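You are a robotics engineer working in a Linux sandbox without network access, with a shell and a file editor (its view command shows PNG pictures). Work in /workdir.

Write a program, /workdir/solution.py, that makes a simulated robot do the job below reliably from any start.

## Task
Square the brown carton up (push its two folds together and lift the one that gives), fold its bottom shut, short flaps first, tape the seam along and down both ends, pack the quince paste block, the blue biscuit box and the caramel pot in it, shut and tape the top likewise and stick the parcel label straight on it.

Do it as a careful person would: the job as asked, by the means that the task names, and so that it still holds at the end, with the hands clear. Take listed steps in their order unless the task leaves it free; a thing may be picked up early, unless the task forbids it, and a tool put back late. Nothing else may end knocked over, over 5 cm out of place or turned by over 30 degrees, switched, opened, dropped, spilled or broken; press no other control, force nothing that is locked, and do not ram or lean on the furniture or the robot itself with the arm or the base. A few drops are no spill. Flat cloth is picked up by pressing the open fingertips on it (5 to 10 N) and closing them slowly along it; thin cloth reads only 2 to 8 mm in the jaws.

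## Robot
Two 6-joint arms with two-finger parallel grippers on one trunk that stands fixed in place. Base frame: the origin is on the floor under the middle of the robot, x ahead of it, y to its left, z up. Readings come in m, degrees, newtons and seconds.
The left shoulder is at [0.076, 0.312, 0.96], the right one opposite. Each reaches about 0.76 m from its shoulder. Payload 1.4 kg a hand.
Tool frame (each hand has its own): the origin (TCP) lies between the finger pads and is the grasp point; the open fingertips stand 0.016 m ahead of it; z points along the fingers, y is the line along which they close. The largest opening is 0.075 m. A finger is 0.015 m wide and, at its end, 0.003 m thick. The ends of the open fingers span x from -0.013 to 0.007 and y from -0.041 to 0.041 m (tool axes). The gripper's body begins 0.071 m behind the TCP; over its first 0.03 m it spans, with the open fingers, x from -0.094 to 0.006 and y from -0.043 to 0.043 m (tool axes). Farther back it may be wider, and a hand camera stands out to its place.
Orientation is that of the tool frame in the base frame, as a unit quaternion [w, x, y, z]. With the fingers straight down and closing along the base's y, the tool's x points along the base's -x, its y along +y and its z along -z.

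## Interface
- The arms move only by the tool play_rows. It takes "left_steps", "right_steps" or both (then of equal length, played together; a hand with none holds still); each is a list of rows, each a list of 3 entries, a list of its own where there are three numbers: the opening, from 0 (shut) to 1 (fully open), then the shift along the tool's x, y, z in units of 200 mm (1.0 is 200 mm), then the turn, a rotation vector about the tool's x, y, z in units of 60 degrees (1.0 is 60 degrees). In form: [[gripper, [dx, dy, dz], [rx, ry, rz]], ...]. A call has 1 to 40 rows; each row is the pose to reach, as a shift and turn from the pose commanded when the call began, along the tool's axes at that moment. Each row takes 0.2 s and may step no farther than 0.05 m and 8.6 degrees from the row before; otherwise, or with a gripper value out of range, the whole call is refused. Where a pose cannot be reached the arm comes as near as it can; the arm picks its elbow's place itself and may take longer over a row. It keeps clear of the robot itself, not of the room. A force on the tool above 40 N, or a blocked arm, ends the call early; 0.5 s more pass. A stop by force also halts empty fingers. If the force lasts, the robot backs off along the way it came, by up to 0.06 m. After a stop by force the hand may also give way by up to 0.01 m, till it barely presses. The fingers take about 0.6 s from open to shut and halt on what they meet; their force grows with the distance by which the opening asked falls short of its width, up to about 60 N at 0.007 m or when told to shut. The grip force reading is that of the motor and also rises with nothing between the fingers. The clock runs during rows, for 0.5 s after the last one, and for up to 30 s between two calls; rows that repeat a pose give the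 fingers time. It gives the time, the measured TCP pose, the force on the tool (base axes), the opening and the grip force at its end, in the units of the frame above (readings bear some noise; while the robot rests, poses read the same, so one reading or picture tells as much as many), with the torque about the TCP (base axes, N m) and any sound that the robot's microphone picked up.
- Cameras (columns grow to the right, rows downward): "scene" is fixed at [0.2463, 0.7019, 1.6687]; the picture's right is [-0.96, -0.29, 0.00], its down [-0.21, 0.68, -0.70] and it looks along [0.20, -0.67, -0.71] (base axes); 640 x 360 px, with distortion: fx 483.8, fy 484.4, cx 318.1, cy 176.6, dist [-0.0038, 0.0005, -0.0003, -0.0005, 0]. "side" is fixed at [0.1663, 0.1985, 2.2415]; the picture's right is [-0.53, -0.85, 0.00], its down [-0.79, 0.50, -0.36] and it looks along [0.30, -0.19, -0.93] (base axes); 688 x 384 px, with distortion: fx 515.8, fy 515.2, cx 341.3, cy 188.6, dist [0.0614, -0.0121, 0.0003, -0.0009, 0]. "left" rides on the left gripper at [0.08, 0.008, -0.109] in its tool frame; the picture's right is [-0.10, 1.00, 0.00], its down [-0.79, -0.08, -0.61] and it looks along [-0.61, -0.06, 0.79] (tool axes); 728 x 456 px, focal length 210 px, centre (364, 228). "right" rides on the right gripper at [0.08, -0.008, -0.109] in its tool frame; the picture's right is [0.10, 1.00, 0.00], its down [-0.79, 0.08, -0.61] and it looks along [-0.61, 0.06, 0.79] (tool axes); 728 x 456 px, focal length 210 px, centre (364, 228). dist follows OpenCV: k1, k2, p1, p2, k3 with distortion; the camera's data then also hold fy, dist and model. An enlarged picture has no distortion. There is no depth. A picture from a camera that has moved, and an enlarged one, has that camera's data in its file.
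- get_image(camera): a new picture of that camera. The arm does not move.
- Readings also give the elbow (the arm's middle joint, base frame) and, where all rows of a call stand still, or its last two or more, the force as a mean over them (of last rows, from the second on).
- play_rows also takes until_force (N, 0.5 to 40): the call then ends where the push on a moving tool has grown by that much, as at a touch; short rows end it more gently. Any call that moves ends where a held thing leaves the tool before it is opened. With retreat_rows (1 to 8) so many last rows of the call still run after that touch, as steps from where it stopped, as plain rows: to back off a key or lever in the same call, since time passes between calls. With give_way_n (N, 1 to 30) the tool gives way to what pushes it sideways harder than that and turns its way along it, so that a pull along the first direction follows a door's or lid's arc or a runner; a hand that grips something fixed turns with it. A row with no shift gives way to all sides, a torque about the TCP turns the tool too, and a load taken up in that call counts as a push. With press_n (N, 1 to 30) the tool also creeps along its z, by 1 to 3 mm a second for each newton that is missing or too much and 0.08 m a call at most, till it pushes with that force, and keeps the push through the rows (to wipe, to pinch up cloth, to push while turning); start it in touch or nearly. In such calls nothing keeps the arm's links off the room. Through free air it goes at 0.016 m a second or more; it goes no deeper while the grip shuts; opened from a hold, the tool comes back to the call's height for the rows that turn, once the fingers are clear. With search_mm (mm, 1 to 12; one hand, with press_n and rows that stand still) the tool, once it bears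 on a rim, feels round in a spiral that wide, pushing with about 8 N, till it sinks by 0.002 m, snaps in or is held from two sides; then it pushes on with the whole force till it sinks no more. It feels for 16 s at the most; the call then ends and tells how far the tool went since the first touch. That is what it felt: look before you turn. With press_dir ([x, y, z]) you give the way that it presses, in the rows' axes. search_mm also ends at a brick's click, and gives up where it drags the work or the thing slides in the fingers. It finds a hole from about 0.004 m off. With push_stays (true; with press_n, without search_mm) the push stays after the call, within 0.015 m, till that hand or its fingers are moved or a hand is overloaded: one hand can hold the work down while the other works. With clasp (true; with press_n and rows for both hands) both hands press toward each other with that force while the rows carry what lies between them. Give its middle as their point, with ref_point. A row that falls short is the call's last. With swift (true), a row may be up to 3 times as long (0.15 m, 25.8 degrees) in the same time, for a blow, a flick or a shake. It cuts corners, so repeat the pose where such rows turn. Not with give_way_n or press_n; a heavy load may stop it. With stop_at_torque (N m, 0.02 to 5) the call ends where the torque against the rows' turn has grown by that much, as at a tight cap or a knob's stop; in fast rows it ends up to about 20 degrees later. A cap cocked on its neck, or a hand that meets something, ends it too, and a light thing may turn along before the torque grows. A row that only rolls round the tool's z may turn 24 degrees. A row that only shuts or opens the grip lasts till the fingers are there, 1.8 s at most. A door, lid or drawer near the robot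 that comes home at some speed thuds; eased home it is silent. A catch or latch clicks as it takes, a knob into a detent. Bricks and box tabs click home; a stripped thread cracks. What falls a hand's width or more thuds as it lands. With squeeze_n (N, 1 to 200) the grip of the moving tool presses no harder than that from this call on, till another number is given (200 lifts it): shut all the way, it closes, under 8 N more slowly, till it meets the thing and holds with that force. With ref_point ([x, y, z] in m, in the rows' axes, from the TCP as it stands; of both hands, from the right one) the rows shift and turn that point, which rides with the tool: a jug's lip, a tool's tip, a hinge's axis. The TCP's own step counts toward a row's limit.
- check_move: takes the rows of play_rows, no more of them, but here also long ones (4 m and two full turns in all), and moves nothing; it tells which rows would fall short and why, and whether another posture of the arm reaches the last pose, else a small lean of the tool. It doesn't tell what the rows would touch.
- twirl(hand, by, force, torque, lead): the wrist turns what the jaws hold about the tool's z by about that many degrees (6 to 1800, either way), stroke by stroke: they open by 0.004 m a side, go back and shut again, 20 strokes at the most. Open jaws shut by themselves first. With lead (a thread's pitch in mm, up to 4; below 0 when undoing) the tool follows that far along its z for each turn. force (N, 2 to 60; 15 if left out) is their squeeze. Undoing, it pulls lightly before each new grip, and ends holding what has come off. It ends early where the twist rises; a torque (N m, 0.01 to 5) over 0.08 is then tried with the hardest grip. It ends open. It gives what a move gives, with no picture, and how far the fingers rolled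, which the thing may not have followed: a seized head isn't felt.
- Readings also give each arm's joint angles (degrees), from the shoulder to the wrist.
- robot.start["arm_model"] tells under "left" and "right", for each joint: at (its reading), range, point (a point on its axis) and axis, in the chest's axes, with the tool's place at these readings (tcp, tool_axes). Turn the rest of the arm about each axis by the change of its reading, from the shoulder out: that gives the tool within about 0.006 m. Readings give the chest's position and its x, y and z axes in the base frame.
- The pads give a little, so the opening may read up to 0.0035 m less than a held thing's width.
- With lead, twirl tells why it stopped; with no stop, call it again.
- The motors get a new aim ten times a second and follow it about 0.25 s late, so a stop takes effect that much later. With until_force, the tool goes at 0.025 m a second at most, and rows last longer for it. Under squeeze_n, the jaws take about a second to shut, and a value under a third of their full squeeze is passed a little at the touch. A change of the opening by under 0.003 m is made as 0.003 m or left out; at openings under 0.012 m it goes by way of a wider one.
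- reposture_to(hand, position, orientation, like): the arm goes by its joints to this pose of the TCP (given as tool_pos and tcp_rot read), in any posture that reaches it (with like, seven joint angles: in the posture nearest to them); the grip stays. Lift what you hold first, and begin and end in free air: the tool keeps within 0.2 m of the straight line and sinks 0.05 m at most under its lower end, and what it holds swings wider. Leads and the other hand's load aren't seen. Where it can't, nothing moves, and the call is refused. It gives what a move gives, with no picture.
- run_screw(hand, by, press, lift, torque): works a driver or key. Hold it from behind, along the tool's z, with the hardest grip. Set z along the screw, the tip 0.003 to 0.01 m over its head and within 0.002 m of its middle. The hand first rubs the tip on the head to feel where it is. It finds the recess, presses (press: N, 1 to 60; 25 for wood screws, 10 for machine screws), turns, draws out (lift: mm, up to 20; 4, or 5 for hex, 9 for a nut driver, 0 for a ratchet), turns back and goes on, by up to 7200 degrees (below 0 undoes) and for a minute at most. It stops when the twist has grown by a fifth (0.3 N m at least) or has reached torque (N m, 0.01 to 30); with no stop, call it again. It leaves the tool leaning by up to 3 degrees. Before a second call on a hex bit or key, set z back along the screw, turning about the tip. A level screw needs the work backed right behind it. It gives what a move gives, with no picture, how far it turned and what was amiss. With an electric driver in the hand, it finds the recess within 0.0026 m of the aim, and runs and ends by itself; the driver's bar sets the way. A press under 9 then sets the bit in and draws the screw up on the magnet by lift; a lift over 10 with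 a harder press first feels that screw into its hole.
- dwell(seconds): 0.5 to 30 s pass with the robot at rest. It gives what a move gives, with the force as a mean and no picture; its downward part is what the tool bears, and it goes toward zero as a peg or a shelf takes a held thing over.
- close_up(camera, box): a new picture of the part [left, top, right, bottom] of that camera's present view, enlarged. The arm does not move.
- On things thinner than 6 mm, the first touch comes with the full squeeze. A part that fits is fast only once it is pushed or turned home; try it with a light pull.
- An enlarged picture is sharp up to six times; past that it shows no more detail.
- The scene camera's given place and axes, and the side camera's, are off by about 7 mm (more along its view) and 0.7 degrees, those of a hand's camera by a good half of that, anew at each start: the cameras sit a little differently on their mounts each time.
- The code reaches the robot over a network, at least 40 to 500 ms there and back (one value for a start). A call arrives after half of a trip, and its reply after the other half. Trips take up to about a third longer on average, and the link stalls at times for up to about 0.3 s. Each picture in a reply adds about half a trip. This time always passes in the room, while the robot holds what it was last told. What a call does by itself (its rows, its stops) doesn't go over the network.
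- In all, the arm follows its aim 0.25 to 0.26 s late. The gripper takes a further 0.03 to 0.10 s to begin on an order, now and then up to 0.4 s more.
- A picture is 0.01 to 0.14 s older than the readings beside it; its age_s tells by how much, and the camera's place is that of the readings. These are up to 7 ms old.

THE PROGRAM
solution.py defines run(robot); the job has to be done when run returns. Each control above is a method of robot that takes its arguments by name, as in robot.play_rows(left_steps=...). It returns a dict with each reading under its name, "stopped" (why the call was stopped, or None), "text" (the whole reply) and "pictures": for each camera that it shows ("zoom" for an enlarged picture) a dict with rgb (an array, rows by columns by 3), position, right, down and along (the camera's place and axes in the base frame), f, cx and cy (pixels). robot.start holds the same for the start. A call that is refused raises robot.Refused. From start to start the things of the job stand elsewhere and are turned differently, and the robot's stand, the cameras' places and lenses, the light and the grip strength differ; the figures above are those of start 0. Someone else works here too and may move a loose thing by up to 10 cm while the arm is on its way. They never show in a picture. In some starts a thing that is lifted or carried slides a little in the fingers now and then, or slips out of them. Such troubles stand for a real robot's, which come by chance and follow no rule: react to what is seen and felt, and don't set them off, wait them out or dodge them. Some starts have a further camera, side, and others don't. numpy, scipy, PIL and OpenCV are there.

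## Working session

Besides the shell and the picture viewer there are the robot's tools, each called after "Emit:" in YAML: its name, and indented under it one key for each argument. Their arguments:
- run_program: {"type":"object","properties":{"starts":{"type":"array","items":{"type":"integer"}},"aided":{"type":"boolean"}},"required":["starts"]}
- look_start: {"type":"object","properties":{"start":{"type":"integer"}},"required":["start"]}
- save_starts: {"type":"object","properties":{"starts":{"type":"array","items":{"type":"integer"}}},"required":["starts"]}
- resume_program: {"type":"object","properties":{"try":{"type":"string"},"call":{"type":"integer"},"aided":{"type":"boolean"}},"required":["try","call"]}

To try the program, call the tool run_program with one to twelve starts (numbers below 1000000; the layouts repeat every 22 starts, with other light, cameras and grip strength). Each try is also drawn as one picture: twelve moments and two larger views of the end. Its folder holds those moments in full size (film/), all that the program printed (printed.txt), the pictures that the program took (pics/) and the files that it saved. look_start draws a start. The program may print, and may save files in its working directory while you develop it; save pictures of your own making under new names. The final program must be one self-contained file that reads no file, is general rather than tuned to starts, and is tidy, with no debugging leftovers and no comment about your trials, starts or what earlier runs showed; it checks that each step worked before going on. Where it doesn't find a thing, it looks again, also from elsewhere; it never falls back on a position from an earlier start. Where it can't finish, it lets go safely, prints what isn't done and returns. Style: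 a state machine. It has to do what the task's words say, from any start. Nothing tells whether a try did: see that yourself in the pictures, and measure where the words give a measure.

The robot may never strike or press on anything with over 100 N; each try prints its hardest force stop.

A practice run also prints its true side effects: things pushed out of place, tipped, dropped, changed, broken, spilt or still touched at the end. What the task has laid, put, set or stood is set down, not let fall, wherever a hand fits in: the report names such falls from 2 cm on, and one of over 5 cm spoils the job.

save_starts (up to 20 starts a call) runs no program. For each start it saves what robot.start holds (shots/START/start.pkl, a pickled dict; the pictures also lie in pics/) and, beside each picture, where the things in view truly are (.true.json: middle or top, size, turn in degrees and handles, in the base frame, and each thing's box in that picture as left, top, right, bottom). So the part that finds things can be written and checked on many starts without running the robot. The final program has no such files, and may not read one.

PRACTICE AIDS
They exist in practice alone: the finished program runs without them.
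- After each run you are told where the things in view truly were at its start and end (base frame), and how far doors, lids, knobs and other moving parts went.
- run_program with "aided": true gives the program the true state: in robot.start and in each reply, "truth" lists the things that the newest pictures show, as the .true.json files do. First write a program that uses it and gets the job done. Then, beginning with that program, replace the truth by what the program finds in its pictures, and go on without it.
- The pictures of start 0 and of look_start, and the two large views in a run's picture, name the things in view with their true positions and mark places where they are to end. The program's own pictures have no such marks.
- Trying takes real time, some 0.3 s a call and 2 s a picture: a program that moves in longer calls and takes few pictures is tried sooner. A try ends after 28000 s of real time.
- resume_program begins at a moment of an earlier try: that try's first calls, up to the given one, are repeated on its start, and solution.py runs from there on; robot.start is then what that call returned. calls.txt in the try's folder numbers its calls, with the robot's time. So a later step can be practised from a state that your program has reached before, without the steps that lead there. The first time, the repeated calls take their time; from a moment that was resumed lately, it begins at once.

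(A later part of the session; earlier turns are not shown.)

```bash
cd /workdir/src; cat h_square.py
```

```text
# ================================================================ squaring the carton up


def drag_flat(scene):
    """Slides the flat carton to the opening spot under the fingertips of both hands."""
    rig, start, goal = scene.rig, scene.tube, opening_spot(scene)
    corner = vec(goal[0], min(start[1] + 0.02, goal[1]), *goal[2:])

    def hands(x, up=0.0, force=None):
        tips = {h: apply(on_table(x), (0, y, 0.01 + up)) for h, y in (("left", 0.135), ("right", -0.1))}
        return {h: rig.order(h, at_point(p, aim(toward(heading(p - arm_base(h)), 62), -Z)), force) for h, p in tips.items()}
    rig.travel({h: 0 for h in HANDS}, **hands(start, 0.08))
    scene.confirm_carton(HANDS)
    way = [hands(a + s * (b - a), 0, min(4, 100 * s * norm((b - a)[:2])) * toward(heading(b - a)) - 7 * Z)
           for a, b in ((start, corner), (corner, goal)) for s in np.linspace(0, 1, 4)]
    rig.go(hands(start), *way, hands(goal), hands(goal, 0.08), step=0.015)
    scene.tube = goal


def square_up(scene):
    """Pushes the folds together, lifts the right one, and leans the tube so far past square that it springs back to square."""
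    rig, F = scene.rig, on_table(scene.tube)
    ex, ey, rest = F[:3, 0], F[:3, 1], 2 if scene.tube[3] < 2.8 else scene.tube[3] + 0.5
    left_fold, hinge = apply(F, (0, 0.175, 0)), apply(F, (0, -0.035, CARD))

    def leaning(degrees):
        return aim(sind(degrees) * ey - cosd(degrees) * Z, -ex)

    def corner(a):
        return hinge + SHORT * (sind(a) * Z - cosd(a) * ey)

    def notch(a, width, behind):
        """The upper fingertip lies on the top wall and the lower one behind the corner."""
        return at_point(corner(a) + behind * ey + CARD * Z, leaning(np.interp(a, (95, 135), (36, 8))), vec(0, width / 2, 0.016))

    def pushing(a, width, ahead, down):
        return {"left": rig.order("left", L, -ahead * ey - 4 * Z), "right": rig.order("right", notch(a, width, min(0.037, 1.24 * width)), ahead * ey - down * Z)}

    def held_fold():
        return apply(rig.tool("left"), (0, 0.003, 0.016)) - 0.003 * ey

    def reached(width):
        """The corner's angle, from the length of the diagonal between the hands."""
        span = apply(rig.tool("right"), (0, width / 2, 0.016)) - min(0.037, 1.24 * width) * ey - CARD * Z - held_fold()
        return math.degrees(math.acos(np.clip(((span @ ey) ** 2 + span[2] ** 2 - LONG ** 2 - SHORT ** 2) / (2 * LONG * SHORT), -1, 1)))

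    def beside(gap, up):
        return {"left": shifted(L, gap * ey + up * Z), "right": shifted(R, -gap * ey + up * Z)}

    def lifting(push, up, down=-0.5):
        return {"left": rig.order("left", L, -push * ey - 4 * Z),
                "right": rig.order("right", shifted(R, up * Z + (SHORT - math.sqrt(SHORT ** 2 - up ** 2)) * ey), push * ey - down * Z)}

    def apart():
        return norm(apply(rig.tool("right"), TIP) - held_fold())

    narrow = (corner(rest)[2] + 0.001 - TABLE) / sind(36) - 0.006   # one finger slides on the table, the other meets the fold
    L = at_point(left_fold + 0.003 * ey, leaning(-36), vec(0, 0.003, 0.016))
    R = at_point(corner(rest) + 0.002 * ey, leaning(36), vec(0, narrow / 2 + 0.003, 0.016))
    rig.travel({"left": 0, "right": narrow}, **beside(0.02, 0.05))
    scene.confirm_carton(HANDS)
    rig.go(*[beside(0.02, up) for up in np.linspace(0.01, -0.008, 7)], step=0.012)
    L, R = (shifted(T, (rig.tool(h) - T)[2, 3] * Z) for h, T in zip(HANDS, (L, R)))
    rig.go(lifting(2, 0, 3), lifting(7, 0, 3), step=0.006)
    L, R = (shifted(T, apply(rig.tool(h), TIP) - apply(T, TIP)) for h, T in zip(HANDS, (L, R)))
    flat = apart()
    print('   flat %.1f' % (1000 * flat))
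    for push in (15, 20, 25):
        rig.go(lifting(9, 0.001), lifting(push, 0.006), lifting(push, 0.014), step=0.005)
        rig.go(lifting(push, 0.026), lifting(push - 3, 0.04), step=0.004)
        print('   gave %.1f' % (1000 * (flat - apart())))
        if flat - apart() > 0.0025:
            break
    if not 0.0025 < flat - apart() < 0.035:
        rig.go(lifting(4, 0), lifting(0, 0), step=0.008)
        raise Trouble("the folds don't give")
    rig.go(lifting(9, 0.06), lifting(7, 0.08), pushing(48, narrow, 6, 1.5), step=0.006)
    print('   lifted %.0f'%reached(narrow))
    if not 25 < reached(narrow) < 56:
        raise Trouble("the tube doesn't open between the hands")
    hinge = hinge + ey * ((held_fold() - hinge) @ ey - LONG)
    rig.go(*[{**pushing(a, width, ahead, down), "width": {"right": width}} for a, width, ahead, down in
             ((54, 0.028, 6, 3), (70, 0.035, 5, 3.5), (82, 0.041, 4.5, 5))], step=0.008)
    print('   85: %.0f'%reached(0.041))
    L = turned(L, ex, -9, apply(L, TIP))
    for ahead in (5, 6.5, 8, 10):
        rig.go(pushing(101, 0.05, ahead, 1.2 * ahead), step=0.008, widths={"right": 0.05})
        print('   101: %.0f'%reached(0.05))
        if reached(0.05) > 96:
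            break
    else:
        raise Trouble("the tube doesn't go past square")
    hinge = hinge + ey * ((held_fold() - hinge) @ ey - LONG)
    rig.go(pushing(101, 0.05, 3, 15), step=0.01)
    L = rig.tool("left")
    rig.move("left", shifted(L, 0.02 * ey + 0.015 * Z), shifted(L, 0.06 * ey + 0.06 * Z), shifted(L, 0.08 * ey + 0.16 * Z))

    def pressing(a, down, ahead=0.0):
        return rig.order("right", notch(a, 0.075, 0.037), ahead * ey - down * Z)
    rig.move("right", *[pressing(a, np.interp(a, (95, 110, 140), (15, 11, 6)), np.interp(a, (95, 110), (3, 0))) for a in np.linspace(105, 138, 6)],
             step=0.01, width=0.075)
    rig.wait(20)
    rig.move("right", *[pressing(a, 3) for a in np.linspace(130, 92, 6)], shifted(pressing(92, 0), 0.06 * Z), step=0.01)
    scene.tube = vec(*scene.tube[:3], 90)


def stand_up(scene):
    """Takes the tube by its upper bottom flap and stands it bottom up on the packing spot."""
    rig, square = scene.rig, scene.tube[3]
    C = on_table(scene.tube) @ FLAT_TO_TUBE
    hinge = flap_frame("back", "bottom", 0, square)[0]
    E = pose((*packing_spot(scene)[:2], TABLE + FLAP + HIGH / 2), rot(Y, 90)) @ pose((0, -hinge[1] / 2, 0))
    corners = np.concatenate(panels(np.eye(4), square, {}))

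    def hand(s, clear, approach):
        F = pose(blend(C, E, s)[:3, 3], rot(Z, -s * s * scene.tube[2]) @ C[:3, :3] @ rot(Y, 90 * s))
        F = shifted(F, (TABLE + clear - apply(F, corners)[:, 2].min()) * Z)
        G = pose(hinge - 0.037 * X - 0.015 * Y, aim(toward(approach), cross(toward(approach), Z)))
        return F @ turned(G, Y, max(18 - 90 * s, sind(90 * s) - 8 * cosd(90 * s)), hinge)
    approach = max(range(33, 43, 3), key=lambda a: rig.comfort("right", hand(0, -0.012, a) @ pose(-0.07 * Z), *[hand(s, 0.02, a) for s in (0, 0.3, 0.6, 1)]))
    P = hand(0, 0, approach)
    A = shifted(P, -0.012 * Z)
    before = rig.eased("right", A @ pose(-0.08 * Z))
    rig.travel({"right": 0.045}, right=[shifted(before, 0.12 * Z), before])
    scene.confirm_carton(["right"])
    rig.move("right", A, step=0.015)
    rig.settle(right=A)
    rig.jaws(15, right=0)
    if rig.opening("right") < 0.001:
        raise Trouble("the flap is not in the jaws")
    rig.move("right", P, *[hand(s, 0.025, approach) for s in np.linspace(0.1, 1, 10)], step=0.02, turn=6, carrying=True)
    rig.move("right", hand(1, 0.005, approach), hand(1, -0.003, approach), step=0.008)
    scene.tube, scene.box = None, vec(*packing_spot(scene), square, *UPRIGHT)
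    rig.jaws(right=0.03)
    rig.move("right", rig.eased("right", rig.cmd["right"] @ pose(-0.085 * Z)))
```

```bash
cd /workdir/src; cat f_scene.py i_flaps.py
```

```text
# ================================================================ what is known of the table

HOME = {"left": vec(-8, -20, 109, 57, 63, -14), "right": vec(-24, -24, 104, 63, 58, -30)}
UPRIGHT, ONE_FOLDED, FOLDED, SHUT = (0, 0, 0, 0), (50, 86, 0, 86), (50, 86, 50, 86), (90, 90, 90, 90)


def near(place, spot, distance, degrees):
    return norm(place[:2] - spot[:2]) < distance and abs(wrap(place[2] - spot[2])) < degrees


class Scene:
    """The places of the things and the carton's state, as last seen."""

    def __init__(self, rig):
        self.rig, self.places, self.overview, self.edges = rig, {}, None, None
        self.tube = None                      # the lying carton: x, y, yaw, corner
        self.box, self.legs = None, True      # the standing one: x, y, heading, corner, four flaps
        self.gun_home = None                  # where the gun belongs, while it is away
        self.put_back = dict.fromkeys(HANDS)  # for a hand that carries something, what sets that down again

    def survey(self, postures):
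        views, self.places = calibrate(self.rig, postures)
        self.overview = next(view for view in views if view.camera == "scene")
        flat = self.places.pop(FLAT)
        self.tube = vec(flat[0], flat[1], wrap(flat[2], 180), 2.0)
        bare = cv2.morphologyEx(np.uint8(top_view(views, TABLE)[TOP] > 0.5), cv2.MORPH_OPEN, np.ones((5, 5)))
        _, parts, sizes, _ = cv2.connectedComponentsWithStats(bare)
        cells = GRID[parts == 1 + np.argmax(sizes[1:, cv2.CC_STAT_AREA])]
        self.edges = cv2.convexHull(cells.astype(np.float32))

    def support(self, point):
        """How far a point lies inside the table's edge."""
        return cv2.pointPolygonTest(self.edges, (float(point[0]), float(point[1])), True)

    def home(self, *hands):
        self.rig.travel(**{h: self.rig.true_pose(h, HOME[h]) for h in hands or HANDS})

    def views(self, point, radius, hands=HANDS):
        return [self.rig.zoom(self.overview, point, radius)] + [self.rig.look(h) for h in hands]

    # ---- loose things

    def see(self, name, views, *other_looks):
        """Updates a thing's place from the views; returns the one of its looks that fits best, or None."""
        others = {other: place for other, place in self.places.items() if other not in (name, *other_looks)}
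        found = {look: find(views, look, others.values(), self.places.get(look)) for look in (name, *other_looks)}
        look = max(found, key=lambda look: found[look][1])
        if found[look][0] is None:
            return None
        self.places = {**others, look: found[look][0]}
        return look

    def approach(self, name, hand, width, way, within=0.012):
        """Brings the hand near a thing and makes sure that this is still where it was seen, from afar if the hand hides it."""
        known = self.places[name]
        self.rig.travel({hand: width}, **{hand: way})
        hidden = not self.see(name, self.views(on_table(known)[:3, 3] + 0.05 * Z, 0.18, [hand]))
        if hidden:
            self.rig.travel(**{hand: way[0]})
            self.seek(name)
        print('   approach', name, hidden, fm((self.places[name] - known) * (1000, 1000, 1)))
        if norm((self.places[name] - known)[:2]) > within:
            raise Trouble(f"the {name} has moved")
        if hidden:
            self.rig.travel(**{hand: way})

    def seek(self, name, *other_looks):
        """Looks for a thing with all cameras, from one posture after another."""
        self.home()
        views = []
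        for q in [None, *POSTURES[[6, 0, 3, 5, 4]]]:
            if q is not None:
                self.rig.travel(**{h: self.rig.true_pose(h, q) for h in HANDS})
            views += [self.rig.look(camera) for camera in self.rig.cameras]
            if self.see(name, views, *other_looks):
                return self.home()
        self.home()
        raise Trouble(f"the {name} is not to be seen")

    def goods(self, but=None):
        """The goods that lie flat on the table."""
        return [name for name in GOODS if name in self.places and name != but]

    def obstacles(self, but=None):
        blocks = []
        for name, place in self.places.items():
            T, corners = on_table(place), np.concatenate(KINDS[name].bodies)
            if name == LABEL:
                T = on_table((*place[:2], wrap(place[2], 180)))
                blocks.append(block(T, (0.026, 0, 0.037), (0.122, 0.12, 0.075)))
            if name != but:
                blocks.append(block(T, (corners.min(0) + corners.max(0)) / 2, KINDS[name].size))
        return blocks

    # ---- the carton

    def fit_carton(self, views, expected):
        """The lying tube's or the standing carton's values near the expected ones, and how well the pictures agree."""
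        if len(expected) == 4:
            x, votes = fit(views, lambda x: [(lying(x), (CARDBOARD,), (TOP,))], expected, (0.025, 0.025, 9, 10), (30, 15, 8, 4, 3))
        else:
            x, votes = fit(views, lambda x: [(standing(x, self.legs), (CARDBOARD,), (TOP, WHITE))], expected,
                           (0.02, 0.02, 8, 3, 8, 8, 8, 8), (30, 15, 8, 4, 3))
        return x, agreement(votes[0])

    def carton_views(self, hands=HANDS, wider=0.0):
        if self.box is None:
            return self.views(apply(on_table(self.tube), (0, 0, 0.05)), 0.22 + wider, hands)
        return self.views(self.rim()[:3, 3] - 0.04 * Z, 0.19 + wider, hands)

    def find_carton(self):
        """Sees where the carton is and how far it is folded; returns the views."""
        known = self.tube if self.box is None else self.box
        shapes = [known] + ([vec(*known[:3], corner) for corner in (2, 45, 90)] if self.box is None else
                            [vec(*known[:4], *flaps) for flaps in (UPRIGHT, (0, 50, 0, 50), ONE_FOLDED, FOLDED, SHUT)])
        self.home()
        views = self.carton_views()
        for attempt, posture in enumerate([None, None, *POSTURES[[8, 1, 4]]]):
            if posture is not None:
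                self.rig.travel(**{h: self.rig.true_pose(h, posture) for h in HANDS})
            if attempt:
                views = self.carton_views(wider=0.13) + views[1:]
            moves = itertools.product(*[np.arange(-0.12, 0.13, 0.04)] * 2, (-25, 0, 25)) if attempt else [(0, 0, 0)]
            fits = [(*self.fit_carton(views[:3], shape + np.pad(move, (0, len(shape) - 3))), shape is known) for move in moves for shape in shapes]
            x, share = self.fit_carton(views, max(fits, key=lambda f: f[1] + 0.04 * f[2])[0])
            if share > (0.7 if attempt else 0.85):
                self.tube, self.box = (x, None) if self.box is None else (None, x)
                self.share = share, attempt
                if posture is not None:
                    self.home()
                return views
        raise Trouble("the carton is not to be seen")

    def confirm_carton(self, hands):
        """Makes sure, while these hands are on their way to it, that the carton is where it was seen."""
        known = self.tube if self.box is None else self.box
        seen, share = self.fit_carton(self.carton_views(hands), known)
        print('   confirm', fm((seen - known)[:3] * (1000, 1000, 1)), '%.2f' % share)
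        if norm((seen - known)[:2]) > 0.012 or abs(seen[2] - known[2]) > 6:
            raise Trouble("the carton has moved")

    def rim(self):
        return rim_frame(self.box, self.legs)


# ================================================================ folding the flaps
# All in the rim frame. A flap's angle is 0 upright and 90 shut; let go, it springs back by nearly half.

HOOKING_TIP = STRAIGHT_EDGE + 0.018 * Y


def lean_axes(along, across, camera):
    """Fingers that point down, leaning along and across the seam, with the camera at this heading."""
    return aim(vec(math.tan(math.radians(along)), math.tan(math.radians(across)), -1), toward(camera))


def flap_normal(out, a):
    return cosd(a) * out + sind(a) * Z


def on_flap(out, a, along, off=0.0):
    """A point off the outer face of the flap on the side `out`, so far along from its hinge."""
    hinge = out * (LONG + CARD) / 2 - 0.004 * Z if out[0] else out * (SHORT + CARD) / 2
    return hinge + along * (cosd(a) * Z - sind(a) * out) + (CARD / 2 + off) * flap_normal(out, a)


def from_end(hand, lean):
    s = side_of(hand)
    return rot(X, -lean) @ aim((-s * sind(60), 0, -cosd(60)), s * X)


def arrive(scene, widths, **poses):
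    """Brings the hands down to their poses, making sure on the way that the carton is still in its place."""
    rig = scene.rig
    rig.travel(widths, **{h: [rig.eased(h, shifted(T, up * Z)) for up in (0.1, 0.06)] for h, T in poses.items()})
    scene.confirm_carton(list(poses))
    poses = {h: rig.eased(h, T) for h, T in poses.items()}
    rig.go(poses, step=0.015)
    rig.settle(**poses)


def bend_outward(scene, flaps, most, forces):
    """Each hand pushes a flap outward, against the other's push; flaps gives for each its side, its angle and the hand's axes."""
    rig, W = scene.rig, scene.rim()

    def bending(share, off=0.0, force=0.0, up=0.0):
        stage = {}
        for h, (out, first, R) in flaps.items():
            a = first - share * (first + most)
            T = at_point(on_flap(out, a, 0.054, -0.009 - off) + up * Z, R)
            stage[h] = rig.order(h, W @ T, force * W[:3, :3] @ flap_normal(out, a - 12 * sind(2 * a)))
        return stage
    arrive(scene, {h: 0 for h in HANDS}, **bending(0, 0.02))
    rig.go(*[bending(s, 0, np.interp(s, (0, 0.2, 1), forces)) for s in np.linspace(0, 1, 7)], step=0.008)
    rig.go(bending(0.8), bending(0.45), bending(0.35, 0.005, up=0.07), step=0.012)


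def spread_long_flaps(scene):
    """A long flap that leans inward would bar the short ones' way."""
    lean = np.interp(scene.box[4] + scene.box[6], (6, 16), (42, 50))
    bend_outward(scene, {"left": (-Y, scene.box[4], lean_axes(-lean, 0, 0)), "right": (Y, scene.box[6], lean_axes(lean, 0, 180))}, 25, (2, 3, 4))
    scene.box[[4, 6]] = -3


def flare_short_flaps(scene):
    """Makes room for the hand that packs."""
    bend_outward(scene, {h: (side_of(h) * X, scene.box[6 - side_of(h)], lean_axes(-17 * side_of(h), -20, 90 + 16 * side_of(h))) for h in HANDS},
                 78, (2, 4, 5))
    scene.box[[5, 7]] = -34


def fold_short_flaps(scene):
    """The inner finger of each hand folds a short flap; the jaws end astride the far long flap."""
    rig, W = scene.rig, scene.rim()
    first = {"left": scene.box[5], "right": scene.box[7]}

    def folding(share, off=0.0, push=1.0):
        stage = {}
        for h in HANDS:
            out, R, a = side_of(h) * X, from_end(h, 15), first[h] + share * (105 - first[h])
            point = vec(np.interp(a, (20, 60), (-0.011, 0.006)), np.sign(R[1, 1]) * 0.039, 0.016)
            T = W @ at_point(on_flap(out, a, np.interp(a, (0, 30, 90), (0.052, 0.058, 0.048)), off) - 0.034 * Y, R, point)
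            force = push * np.interp(a, (first[h], first[h] + 15, 105), (2, 4.5, 5.5))
            stage[h] = rig.order(h, T, -force * W[:3, :3] @ flap_normal(out, a - 15 * sind(2 * min(a, 90))), point)
        return stage
    arrive(scene, {h: 0.075 for h in HANDS}, **folding(0, 0.02, 0))
    rig.go(*map(folding, np.linspace(0, 1, 10)), step=0.008, turn=4, squeeze_n=20)
    heights = [apply(inv(W) @ rig.tool(h), STRAIGHT_EDGE)[2] for h in HANDS]
    print('   shorts', fm(1000 * np.array(heights)))
    if max(heights) > 0.03:
        raise Trouble("a short flap doesn't go down")


def half_folded(scene):
    """Whether the far long flap already keeps the short ones down."""
    return scene.box[4] > 14 and min(scene.box[[5, 7]]) > 70


def fold_first_flaps(scene):
    """Folds the short flaps, leans the far long flap over them, hands it over to the left fingers and presses it shut."""
    rig, W = scene.rig, scene.rim()

    def astride(hand, lean, up, x=0.06, force=0.0):
        p = -Y * (SHORT + CARD) / 2 + side_of(hand) * x * X + up * (rot(X, -lean) @ Z)
        return rig.order(hand, W @ at_point(p, from_end(hand, lean), STRAIGHT_EDGE), -force * Z)

    def pressing(a, force=0.0, width=0.022, lean=-6):
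        """One fingertip lies on the flap, the other is hooked behind its edge; a steep flap jams unless they lean along with it."""
        R = rot(X, -lean) @ aim((-1, 0, -1), X)
        point = vec(0.006, -np.sign(R[1, 1]) * width / 2, 0.016)
        return rig.order("left", W @ at_point(on_flap(-Y, a, 0.05) + 0.03 * X, R, point), force * (0.3 * cosd(a) * W[:3, 1] - Z), point)
    if half_folded(scene):
        arrive(scene, {h: 0.04 for h in HANDS}, **{h: astride(h, scene.box[4], 0.085) for h in HANDS})
    else:
        fold_short_flaps(scene)
    rig.go(*[{**{h: astride(h, lean, up, force=5) for h in HANDS}, "width": {h: width for h in HANDS}}
             for lean, up, width in ((max(28, scene.box[4]), -0.006, 0.035), (48, 0, 0.016))], step=0.008, turn=4)
    rig.move("right", astride("right", 52, 0.004, force=6), width=0, step=0.008, squeeze_n=25)
    rig.jaws(right=0)
    if rig.opening("right") < 0.001:
        raise Trouble("the long flap is not in the jaws")
    rig.move("left", astride("left", 46, 0.022, 0.065), astride("left", 44, 0.04, 0.135), width=0.02, step=0.01)
    over = shifted(pressing(46, 0, 0.036), 0.012 * Z)
    rig.move("left", shifted(astride("left", 30, 0.045, 0.135), 0.04 * Z), shifted(over, 0.03 * Z), over, width=0.036, step=0.02)
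    rig.settle(left=over)
    rig.go({"left": pressing(48, 2, 0.036)}, {"left": pressing(50, 3), "width": {"left": 0.022}}, {"left": pressing(52, 9)}, step=0.006)
    rig.jaws(right=0.02)
    rig.move("right", astride("right", 52, 0.045, 0.135), shifted(astride("right", 40, 0.045, 0.14), 0.05 * Z), step=0.01)
    if apply(inv(W) @ rig.tool("left"), STRAIGHT_EDGE)[2] < -0.008:
        raise Trouble("the fingers have slid off the long flap")
    rig.go(*[{"left": pressing(a, force, width, lean), "width": {"left": width}} for a, force, width, lean in
             ((60, 9, 0.022, 4), (72, 9, 0.022, 17), (80, 10, 0.03, 12), (90, 14, 0.03, -3))], step=0.008, turn=4)
    rig.wait(3)
    rig.move("left", pressing(85, 0, 0.036), pressing(55, 0, 0.036), shifted(pressing(45, 0, 0.036), 0.06 * Z), width=0.036, step=0.012)
    scene.box[4:] = ONE_FOLDED


def flap_pinch(a):
    """The right hand's pose on the left long flap, which leans by this angle."""
    return turned(pose((-0.085, 0.072, 0.04), lean_axes(40, 0, 180)), X, a, vec(0, 0.072, 0))


def on_left_flap(a, lean=0.0):
    """The left hand over that flap: one fingertip lies on it, the other is hooked behind its edge."""
    return at_point(on_flap(Y, a, 0.05) + 0.01 * X, rot(X, lean) @ aim(toward(-35, 47), -Z), HOOKING_TIP)


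def slide_way(scene, spot):
    """The carton's poses on its way to a spot; it goes sideways and turns where it is nearest to the robot."""
    here, change = scene.box[:3], spot - scene.box[:3]
    ahead, aside = ((0, 0, 0.25, 1), (0, 0.3, 1, 1)) if change[0] > 0 else ((0, 0.75, 1, 1), (0, 0, 0.7, 1))
    return [rim_frame(here + change * [np.interp(s, (0, 0.2, 0.8, 1), shares) for shares in (ahead, aside, aside)], scene.legs)
            for s in np.linspace(0.1, 1, 10)]


def carry_by_flap(scene, spot, G):
    """Slides and turns the carton to a spot with the grip G on the upright long flap on its left, and keeps hold of that."""
    rig, W, goal = scene.rig, scene.rim(), rim_frame(spot, scene.legs)
    before = rig.eased("right", W @ G @ pose(-0.075 * Z))
    rig.travel({"right": 0.04}, right=[rig.eased("right", shifted(before, 0.05 * Z)), before])
    scene.confirm_carton(["right"])
    rig.move("right", W @ G, step=0.015)
    rig.settle(right=W @ G)
    rig.jaws(40, right=0)
    if rig.opening("right") < 0.001:
        raise Trouble("the flap is not in the jaws")
    rig.move("right", *[T @ G for T in slide_way(scene, spot)], step=0.02, turn=6, carrying=True)
    rig.settle(right=goal @ G)
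    scene.box = vec(*spot, *scene.box[3:])


def fold_second_long_flap(scene):
    """Leans the flap that the right hand holds, hands it over to the left fingers and presses it shut."""
    rig, W = scene.rig, scene.rim()

    def pressing(a, force=0.0, lean=-10.0, up=0.0):
        return rig.order("left", shifted(W @ on_left_flap(a, lean), up * Z), -force * Z, HOOKING_TIP)
    rig.move("right", *[rig.order("right", W @ flap_pinch(a), -min(8, 4 + a / 8) * Z) for a in np.linspace(scene.box[6], 42, 6)], step=0.01, turn=4)
    slid = apply(rig.tool("right") @ inv(flap_pinch(0)), on_flap(Y, 0, 0.05)) - apply(W, on_flap(Y, 41, 0.05))
    print('slid', fm(1000 * slid))
    W = shifted(W, (slid @ W[:3, 1]) * W[:3, 1])
    over = pressing(41, up=slid[2] + 0.016)
    rig.travel({"left": 0.036}, left=[rig.eased("left", shifted(over, 0.06 * Z - 0.03 * W[:3, 0] + 0.03 * W[:3, 1])), over])
    rig.settle(left=over)
    rig.move("left", pressing(41, 2), pressing(45, 10), step=0.008)
    rig.move("right", W @ flap_pinch(42), step=0.01)
    rig.jaws(right=0.014)
    rig.move("right", *[rig.eased("right", W @ shifted(flap_pinch(41), d)) for d in (vec(-0.025, -0.004, 0.008), vec(-0.06, -0.015, 0.025), vec(-0.06, -0.05, 0.07))], step=0.012)
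    rig.move("left", pressing(52, 10, -2), pressing(63, 9, 8), pressing(76, 9, 5), pressing(90, 13, 0), step=0.008, turn=4)
    rig.wait(3)
    rig.move("left", pressing(85, 0, 0), pressing(55, 0, 0), pressing(45, 0, 0, 0.06), step=0.012)
    scene.box[4:] = FOLDED
```

```bash
cd /workdir/src; cat b_rig.py j_tape.py
```

```text
# ================================================================ moving the arms


class Rig:
    """Both arms, moved by the poses that the hands truly have in the base frame."""

    def __init__(self, robot):
        self.robot, self.now, self.heard = robot, {}, []
        self.note(robot.start)
        self.cameras = list(robot.start["pictures"])
        self.offset = {h: np.zeros(6) for h in HANDS}           # true joint angles less their readings
        self.shift = {h: np.zeros(3) for h in HANDS}            # true places of the arms' feet less the given ones
        self.mount = {c: np.eye(4) for c in self.cameras}       # corrections of the cameras' places
        self.sent = {h: self.read_pose(h) for h in HANDS}       # the commanded pose, as the robot has it
        self.cmd = dict(self.sent)                              # the same, as a true pose
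        self.width = {h: min(0.075, self.opening(h)) for h in HANDS}
        self.load = {h: None for h in HANDS}
        self.astray = set(HANDS)
        self.table_tones = {c: [] for c in self.cameras}

    # ---- readings

    def note(self, reply):
        self.now.update({k: v for k, v in reply.items() if k != "pictures"})
        self.heard += re.findall(r"rip|snap|thud", " ".join(re.findall(r"heard.*", reply["text"])))
        return reply

    def joints(self, hand):
        return np.delete(self.now[hand + "_joint angles"], 2)

    def opening(self, hand):
        return self.now[hand + "_opening"]

    def read_pose(self, hand):
        return pose(self.now[hand + "_tool_pos"], forward(hand, self.joints(hand))[:3, :3])

    def hand_at(self, hand, true_angles):
        points, _, T = chain(hand, true_angles)
        arm, shift = points[3] - points[1], self.shift[hand]
        return shifted(T, shift - np.interp(norm(arm), STRETCHED, FADING) * (shift @ unit(arm)) * unit(arm))

    def true_pose(self, hand, q):
        return self.hand_at(hand, q + self.offset[hand] + sag(hand, q))

    def tool(self, hand):
        """Where the hand truly is."""
        q = self.joints(hand)
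        strain = np.clip(inverse(hand, self.sent[hand]) - q, -30, 30)
        return self.true_pose(hand, q - strain * GEAR_GIVE / MOTOR_GIVE)

    # ---- from true poses to commands

    def motors(self, hand, T):
        q = inverse(hand, T, self.shift[hand])
        return q - self.offset[hand] - sag(hand, q)

    def room(self, hand, T):
        """Degrees left to the nearest joint limit."""
        q = self.motors(hand, T)
        return float(np.minimum(q - LIMITS[:, 0], LIMITS[:, 1] - q).min())

    def eased(self, hand, T, point=TIP, margin=3.0):
        """The reachable pose that has the point where T has it and is turned least from T."""
        if self.room(hand, T) >= margin:
            return T
        low, high, goal = LIMITS[:, 0] + margin, LIMITS[:, 1] - margin, apply(T, point)
        start = np.clip(self.motors(hand, T), low + 0.1, high - 0.1)
        error = self.offset[hand] + sag(hand, start)

        def misfit(q):
            S = self.hand_at(hand, q + error)
            return np.r_[3000 * (apply(S, point) - goal), 40 * (S - T)[:3, :3].ravel()]
        return self.true_pose(hand, least_squares(misfit, start, bounds=(low, high), xtol=1e-4, ftol=1e-5).x)

    def comfort(self, hand, *poses):
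        """The least room at these poses; below three degrees it falls with the turn that makes a pose reachable."""
        return min(max(self.room(hand, T), 3 - 3 * angle_between(T, self.eased(hand, T))) for T in poses)

    def order(self, hand, T, force=None, point=TIP, margin=3.0):
        """The command that makes the soft arm rest at T, bearing its load, while its point pushes with this force."""
        T = self.eased(hand, T, point, margin)
        loads = [l for l in (self.load[hand], None if force is None else (force, point)) if l is not None]
        if not loads:
            return T
        q = self.motors(hand, T)
        bend = (MOTOR_GIVE + GEAR_GIVE) * sum(levers(hand, q + self.offset[hand], p) @ f for f, p in loads)
        q = q + bend / max(1, abs(bend[1:4].sum()) / MOST_BEND)
        return self.true_pose(hand, np.clip(q, LIMITS[:, 0] + 1, LIMITS[:, 1] - 1))

    def command(self, hand, T):
        return forward(hand, self.motors(hand, self.eased(hand, T, margin=0.5)))

    # ---- moves

    def play(self, paths, widths=None, carrying=False, **options):
        """Plays a list of poses for each hand, one a row; a stop, a shortfall or the loss of what is carried is trouble."""
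        count = max(len(p) for p in paths.values())
        plan = []
        for i in range(count):
            row = {}
            for h, path in paths.items():
                T = path[min(i, len(path) - 1)]
                w = (widths or {}).get(h, self.width[h])
                row[h] = (T, self.command(h, T), w if np.isscalar(w) else w[min(i, len(w) - 1)])
            plan.append(row)
        while plan:
            plan = self.within_steps(plan)
            part = plan[:40]
            rows = {h + "_steps": [self.row(h, *row[h][1:]) for row in part] for h in paths}
            reply = self.note(self.robot.play_rows(**rows, **options))
            stop = reply["stopped"]
            short = [h for h in paths if any(k.startswith(h + " hand out of reach") for k in reply)]
            last = re.search(r"(?:stopped in|arm can:) row (\d+)", reply["text"])
            done = min(int(last.group(1)), len(part)) if last else len(part)
            for h in paths:
                self.cmd[h], self.sent[h], self.width[h] = part[done - 1][h]
                if stop or h in short:
                    self.sent[h] = self.read_pose(h)
                    self.cmd[h] = self.true_pose(h, self.joints(h))
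                    self.astray.add(h)
            if short:
                raise Trouble(f"the {short[0]} hand can't get there")
            if stop and (carrying or "left the tool" not in reply["text"]):
                raise Trouble(stop)
            plan = plan[done - 1 if stop and last else done:]

    def within_steps(self, plan):
        """Adds rows where a step would be too long."""
        at, out = {h: (self.cmd[h], self.sent[h]) for h in plan[0]}, []
        for row in plan:
            n = self.steps({h: at[h][1] for h in row}, {h: row[h][1] for h in row}, 0.049, 8.4)
            out += [{h: (blend(at[h][0], T, k / n), blend(at[h][1], S, k / n), w) for h, (T, S, w) in row.items()} for k in range(1, n)]
            out.append(row)
            at = row
        return out

    def row(self, hand, S, width):
        D = inv(self.sent[hand]) @ S
        return [float(np.clip(width / 0.075, 0, 1)), (D[:3, 3] / 0.2).tolist(), (rotvec(D[:3, :3]) / 60).tolist()]

    @staticmethod
    def steps(at, to, step, turn):
        return max(1, math.ceil(max(max(norm(to[h][:3, 3] - at[h][:3, 3]) / step, angle_between(at[h], to[h]) / turn) for h in to)))

    def go(self, *stages, step=0.03, turn=7.0, widths=None, **options):
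        """Moves in straight lines through stages, each {hand: pose}, with "width": {hand: w} to work the jaws along."""
        hands = [h for h in HANDS if any(h in stage for stage in stages)]
        at, width = {h: self.cmd[h] for h in hands}, {h: (widths or {}).get(h, self.width[h]) for h in hands}
        paths, jaws = {h: [] for h in hands}, {h: [] for h in hands}
        for stage in stages:
            to = {h: stage.get(h, at[h]) for h in hands}
            n = self.steps(at, to, step, turn)
            for h in hands:
                w = stage.get("width", {}).get(h, width[h])
                paths[h] += [blend(at[h], to[h], k / n) for k in range(1, n + 1)]
                jaws[h] += list(np.linspace(width[h], w, n + 1)[1:])
                width[h] = w
            at = to
        self.play(paths, jaws, **options)

    def move(self, hand, *poses, width=None, **options):
        self.go(*({hand: T} for T in poses), widths=None if width is None else {hand: width}, **options)

    def swing(self, hand, targets, step=0.04, turn=7.5):
        """Rows that go by the joints from the commanded pose through the targets."""
        path, a = [], self.motors(hand, self.cmd[hand])
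        for B in targets:
            b, share = self.motors(hand, self.eased(hand, B, margin=0.5)), np.linspace(0, 1, 21)
            fine = [self.true_pose(hand, a + (b - a) * s) for s in share]
            cost = np.cumsum([0] + [max(norm(P[:3, 3] - Q[:3, 3]) / step, angle_between(P, Q) / turn) for P, Q in zip(fine, fine[1:])])
            marks = np.linspace(0, cost[-1], max(1, math.ceil(cost[-1])) + 1)[1:]
            path += [self.true_pose(hand, a + (b - a) * s) for s in np.interp(marks, cost, share)]
            a = b
        return path

    def travel(self, widths=None, carrying=False, **ways):
        """Moves the named hands through free air, by their joints, to a pose or through a list of them."""
        for h in self.astray & set(ways):
            self.sync(h)
        self.play({h: self.swing(h, w if isinstance(w, list) else [w]) for h, w in ways.items()}, widths, carrying)

    def sync(self, hand):
        """An absolute move to where the hand is meant to be, after which the commanded pose is known again."""
        q = np.clip(self.motors(hand, self.cmd[hand]), LIMITS[:, 0] + 2, LIMITS[:, 1] - 2)
        S = forward(hand, q)
        x, y, z, w = Rotation.from_matrix(S[:3, :3]).as_quat()
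        try:
            self.note(self.robot.reposture_to(hand=hand, position=S[:3, 3].tolist(), orientation=[w, x, y, z], like=np.insert(q, 2, 0).tolist()))
        except self.robot.Refused:
            return
        self.sent[hand], self.cmd[hand] = S, self.true_pose(hand, q)
        self.astray.discard(hand)

    def settle(self, point=TIP, within=0.002, **goals):
        """Adds to the command what the joints' friction has left undone."""
        for _ in range(3):
            off = {h: apply(T, point) - apply(self.tool(h), point) for h, T in goals.items()}
            stage = {h: shifted(self.cmd[h], d) for h, d in off.items() if within < norm(d) < 0.025}
            if not stage:
                break
            self.go(stage)

    def jaws(self, squeeze=None, rows=2, **widths):
        self.play({h: [self.cmd[h]] * rows for h in widths}, widths, **({"squeeze_n": squeeze} if squeeze else {}))

    def wait(self, seconds):
        self.note(self.robot.dwell(seconds=seconds))

    # ---- pictures

    def view(self, reply, camera, name):
        view = View(reply["pictures"][name], camera)
        if camera in HANDS:
            view.joints = self.joints(camera)
            view.seat = inv(forward(camera, view.joints)) @ view.T
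        view.T = (self.tool(camera) if camera in HANDS else np.eye(4)) @ self.mount[camera] @ view.seat
        if name == camera and len(self.table_tones[camera]) < 9:
            self.table_tones[camera].append(table_tone(view.rgb))
        view.colours = colours_of(view.rgb, np.median(self.table_tones[camera], axis=0))
        return view

    def look(self, camera):
        return self.view(self.note(self.robot.get_image(camera=camera)), camera, camera)

    def zoom(self, whole, point, radius):
        """An enlarged picture of the part of a view that shows a ball."""
        height, width = whole.colours.shape
        half = min(0.5, radius / norm(point - whole.T[:3, 3]) * whole.f[1] / height) * vec(width, height)
        middle = np.clip(whole.project(point), half, vec(width, height) - half)
        reply = self.robot.close_up(camera=whole.camera, box=[*(middle - half).tolist(), *(middle + half).tolist()])
        return self.view(self.note(reply), whole.camera, "zoom")


# ================================================================ taping

RIDING = ROLLER + CARD / 2
GUN_BALLS = vec((0, 0, 0, 0.03), (-0.014, 0.02, 0, 0.028), (-0.109, 0.058, 0, 0.06))


def over_seam(x, y, z, toward_heading, pitch):
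    return at_point((x, y, z), aim(toward(toward_heading, pitch), -Z), STRAIGHT_EDGE)


def taping_spot(scene):
    """Where both hands can work on the carton, clear of the feeder and well on the table.

    Only at one distance and bearing from its shoulder can the right arm lead the gun from the far wall to the near one."""
    rig, blocks = scene.rig, scene.obstacles(GUN)
    distance, bearing = (0.39, -28) if scene.legs else (0.442, -26)

    def spot(azimuth, nearer):
        return vec(*(arm_base("right") + rig.shift["right"] + (distance - nearer) * toward(azimuth))[:2], azimuth + bearing)

    def merit(x):
        W = rim_frame(x, scene.legs)
        left = rig.comfort("left", W @ on_left_flap(90), W @ over_seam(-0.055, 0, 0, -12, 50))
        gap = min(clearance(W @ gun_at(0.14, -0.045, 80), GUN_BALLS, blocks),
                  clearance(rig.order("right", W @ flap_pinch(42), -8 * Z), SHUT_HAND, [ROBOT_BODY]) - 0.012,
                  *(clearance(T, CARTON_BALLS, blocks) for T in slide_way(scene, x)))
        return min(10, 9 + left / 3, 200 * (scene.support(x) - 0.075), 400 * gap - 3) - abs(x[1] + 0.18) - 5 * (not scene.legs and not label_grasp(scene, x))
    x = spot(*max(itertools.product(range(0, 37, 2), (0, 0.01, 0.02)), key=lambda way: merit(spot(*way)) - 90 * way[1]))
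    print('   spot', fm(x, 2), '%.1f' % merit(x))
    return x


class Gun:
    """The tape gun in the right hand; moves put its roller at (x, z) over the seam, with the handle at a rise."""

    def __init__(self, scene):
        self.scene, self.rig = scene, scene.rig
        self.mending = min(scene.box[[4, 6]]) > 70      # some tape is on already, and the roller makes no sound on that
        self.grip, self.bias, self.W = GUN_GRIP, np.zeros(3), scene.rim()

    def fetch(self):
        rig, scene, G = self.rig, self.scene, GUN_ON_TABLE @ GUN_GRIP
        take(scene, "right", GUN, lambda place: (on_table(place), G) if rig.comfort("right", on_table(place) @ G) > -40 else None, 0.022, 200)
        if scene.gun_home is None:
            scene.gun_home = scene.places[GUN]
        scene.put_back["right"] = self.put_back
        rig.load["right"] = (4.5 * Z, apply(inv(GUN_GRIP), (-0.115, 0.05, 0)))
        rig.move("right", *[rig.order("right", shifted(rig.tool("right"), up * Z)) for up in (0.03, 0.1, 0.2)], step=0.02, carrying=True)
        self.follow()

    def follow(self, *axes):
        """Sees how the gun has slid and swung in the jaws and, along the given axes, where the shut carton stands."""
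        view, T = self.rig.look("right"), self.rig.tool("right") @ inv(GUN_GRIP)
        slid, votes = fit([view], lambda x: [([apply(T, HANDLE_END + x)], (RED,), (OTHER, TOP, WHITE, CARDBOARD, BLUE))],
                          np.zeros(3), (0.015, 0.003, 0.015), (50, 30, 15, 8, 4, 3))
        rim, beyond = (view.project(apply(T, ROLL_RIM + (slid[0], 0, z))) for z in (0, -0.001))
        scale = np.linalg.norm(beyond - rim, axis=1)
        roll = -0.001 * edge_near(view, rim, (beyond - rim) / scale[:, None], 18, (AMBER,), (OTHER, TOP, WHITE, CARDBOARD))[0] / scale
        roller = 1.8 * (np.nanmedian(roll) if np.isfinite(roll).sum() > 4 else 0) - 0.95 * slid[2]
        swing = math.degrees((roller - slid[2]) / HANDLE_END[:, 0].mean())
        print(' slid', fm(1000 * slid, 1), np.isfinite(roll).sum(), '%.1f a%.0f' % (1000 * roller, swing), votes, end='')
        if agreement(votes[0]) < 0.4:
            raise Trouble("the gun has slipped")
        self.grip = inv(pose((slid[0], 0, roller), rot(Y, swing))) @ GUN_GRIP
        if abs(swing) > 15:
            raise Trouble("the gun has swung in the jaws")
        if axes:
            self.sight(view, sum(axes))

    def sight(self, view, axes):
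        boards = apply(inv(self.scene.rim()), standing(self.scene.box, self.scene.legs))
        x, votes = fit([view], lambda x: [(list(apply(self.W @ pose(x[:3], spin(x[3:])), boards)), (CARDBOARD,), (TOP, WHITE))],
                       np.zeros(6), (0.015, 0.015, 0.008, 1.5, 1.5, 4), (20, 12, 6, 3, 3))
        off = apply(pose(x[:3], spin(x[3:])), self.roller()) - self.roller()
        print(' box', fm(1000 * off), votes, end='')
        if norm(off) > 0.03:
            raise Trouble("the carton has moved")
        self.W = self.W @ pose(off * axes)

    def order(self, x, z, rise, push=(0, 0), aside=0.0):
        T, roller = self.W @ shifted(gun_at(x, z, rise), self.bias + aside * Y) @ self.grip, inv(self.grip)[:3, 3]
        return self.rig.order("right", T, self.W[:3, :3] @ vec(push[0], 0, push[1]), roller, 1.5)

    def roller(self):
        return (inv(self.W) @ self.rig.tool("right") @ inv(self.grip))[:3, 3]

    def to(self, x, z, rise, push=(0, 0), tries=1, step=0.006, **others):
        """Moves the roller and learns from where it gets to; along a push, the carton decides where that is."""
        for _ in range(tries):
            self.rig.go({"right": self.order(x, z, rise, push), **others}, step=step, turn=3, carrying=True)
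            off = vec(x, 0, z) - self.roller()
            if off[::2] @ np.sign(push) < -0.014:
                raise Trouble("the carton gives way under the roller")
            off *= (not push[0], 1, not push[1])
            print(' %.0f,%.0f' % (1000 * x, 1000 * z) + fm(1000 * self.roller()) + str(self.rig.heard.count('rip')), end='')
            self.bias = np.clip(self.bias + 0.7 * off, -0.035, 0.035)
            if np.abs(off).max() < 0.004:
                break

    def tape_wall(self, x, heights, rise, forces, **others):
        """Presses ever harder on an end wall till the tape is heard to rip off its roll, then rolls it on through the heights."""
        before, inward = self.rig.heard.count("rip"), vec(-np.sign(x), 0)
        for force in forces:
            self.to(x, heights[0], rise, force * inward, **others)
            if self.rig.heard.count("rip") > before or self.mending and force >= 4:
                break
        else:
            raise Trouble("the tape doesn't stick")
        for more in (1.5, 2.5):
            for z in heights:
                self.to(x, z, rise, np.clip(force + more, 4, forces[-1]) * inward, tries=3)
            if self.mending or self.rig.heard.count("rip") > before + 2:
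                break

    def put_back(self):
        rig, scene = self.rig, self.scene
        P = on_table(scene.gun_home) @ GUN_ON_TABLE @ self.grip
        rig.travel(carrying=True, right=rig.order("right", shifted(P, 0.16 * Z)))
        rig.move("right", rig.order("right", shifted(P, 0.02 * Z)), step=0.02, carrying=True)
        rig.load["right"] = scene.put_back["right"] = None
        rig.move("right", shifted(P, -0.002 * Z), step=0.008)
        rig.jaws(right=0.055)
        rig.move("right", shifted(P, 0.05 * Z), rig.eased("right", shifted(P, 0.16 * Z)), step=0.02)
        scene.places[GUN] = scene.gun_home
        if not scene.see(GUN, [rig.look("right")]):
            scene.seek(GUN)
        if near(scene.places[GUN], scene.gun_home, 0.025, 15):
            scene.gun_home = None


def hold_seam(scene, force):
    """Presses both long flaps shut with a left fingertip on either side of the seam."""
    rig, W = scene.rig, scene.rim()

    def holding(z, down, ahead=0.0):
        return rig.order("left", W @ over_seam(-0.055, 0, z, -12, 50), ahead * W[:3, 0] - down * Z, STRAIGHT_EDGE)
    arrive(scene, {"left": 0.066}, left=holding(0.05, 0))
    rig.go(*[{"left": holding(z, down), "width": {"left": width}} for z, down, width in
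             ((0.034, 0, 0.06), (0.03, 6, 0.052), (0.022, 12, 0.044), (0.012, 16, 0.036), (0.002, force, 0.03))], step=0.008, turn=4)
    print('   hold', fm(1000 * apply(inv(W) @ rig.tool('left'), STRAIGHT_EDGE)))
    return lambda ahead, z=0.002, down=force: holding(z, down, ahead)


def lay_tape(scene, gun, holding):
    """Rolls the tape up the far wall, along the seam and down the near wall, and cuts it."""
    rig, W, end = scene.rig, scene.rim(), LONG / 2 + CARD + ROLLER
    gun.W, rig.heard = W, []

    def anchor(z, down=0.0, x=0.0, y=0.058, back=0.0):
        return rig.order("left", W @ over_seam(x, y, z, -55, 32), -down * Z - back * W[:3, 0], STRAIGHT_EDGE)

    def roll_top(*places):
        for x in places:
            gun.to(x, RIDING, np.interp(x, (-0.09, 0.02, 0.045, 0.08), (45, 71, 82, 76)), (0, -11))
    rig.move("right", gun.order(0.15, 0.03, 64), gun.order(0.14, -0.04, 80), step=0.02)
    gun.follow(X, Y, Z)
    gun.to(0.13, -0.044, 80, tries=3)
    gun.tape_wall(end, (-0.044, -0.03, -0.014), 80, (4, 6, 8), left=holding(6))
    gun.W = gun.W @ pose((gun.roller()[0] - end) / 2 * X)
    gun.to(end, -0.012, 80, (-1, 0), step=0.012, left=holding(0))
    gun.to(0.124, 0.022, 78, tries=2)
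    gun.to(0.097, 0.022, 76, tries=3)
    roll_top(0.095, 0.08, 0.06, 0.045)
    rig.move("left", holding(0, down=2), holding(0, 0.03, 0), anchor(0.04, x=-0.08, y=0.09), step=0.015)
    rig.move("left", anchor(0.03), anchor(0.002), anchor(0.002, 16), width=0, step=0.015)
    gun.follow(Y)
    roll_top(0.02, -0.01, -0.04, -0.07, -0.089)
    gun.W = shifted(gun.W, np.clip(gun.roller()[2] - RIDING, -0.008, 0.008) * Z)
    gun.bias = vec(-0.003, gun.bias[1] / 2, -0.006)
    gun.to(-0.1, 0.02, 45, step=0.012)
    gun.follow(Y)
    gun.to(-0.129, 0.018, 45)
    gun.to(-0.126, -0.032, 44, tries=2)
    gun.tape_wall(-end, (-0.032, -0.016, -0.035, -0.05), 44, (0.8, 2.5, 4, 5.5, 7), left=anchor(0.002, 18, back=3))
    rig.heard = []
    for rise in (52, 58, 64, 70):
        gun.to(-end, -0.05, rise, (4.5, 0))
        if "snap" in rig.heard:
            break
    rig.go({"right": gun.order(-0.15, -0.04, 55), "left": anchor(0.002)}, {"right": gun.order(-0.14, 0.03, 45), "left": anchor(0.03)},
           {"left": anchor(0.06, x=-0.05, y=0.14)}, step=0.02)
    rig.move("right", gun.order(0, 0.04, 45, aside=-0.15))


def tape_seam(scene):
    """Fetches the gun, tapes the seam while the left hand holds it shut, and puts the gun back."""
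    gun = Gun(scene)
    gun.fetch()
    scene.rig.travel(carrying=True, right=gun.order(0.12, 0.03, 50, aside=-0.15))
    gun.follow()
    holding = hold_seam(scene, 14 if gun.mending else 23)
    scene.box[4:] = SHUT
    lay_tape(scene, gun, holding)
    print()
    gun.put_back()


def taped(scene, views):
    """Whether the pictures show tape all along the seam and down the near end."""
    W, near = scene.rim(), -LONG / 2 - CARD
    places = [(x, CARD / 2) for x in np.linspace(-0.092, 0.092, 10)] + [(near, z) for z in (-0.012, -0.028)]
    shares = []
    for x, z in places:
        patch = apply(W, [[(x, y, z) for y in np.linspace(-0.012, 0.012, 7)]])
        facing = [view for view in views if z > 0 or apply(inv(W), view.T[:3, 3])[0] < near - 0.06]
        shares.append(max((np.mean(colour_at(view, view.project(patch)) == AMBER) for view in facing), default=0))
    print('   taped', fm(shares, 1))
    return min(shares) > 0.5
```

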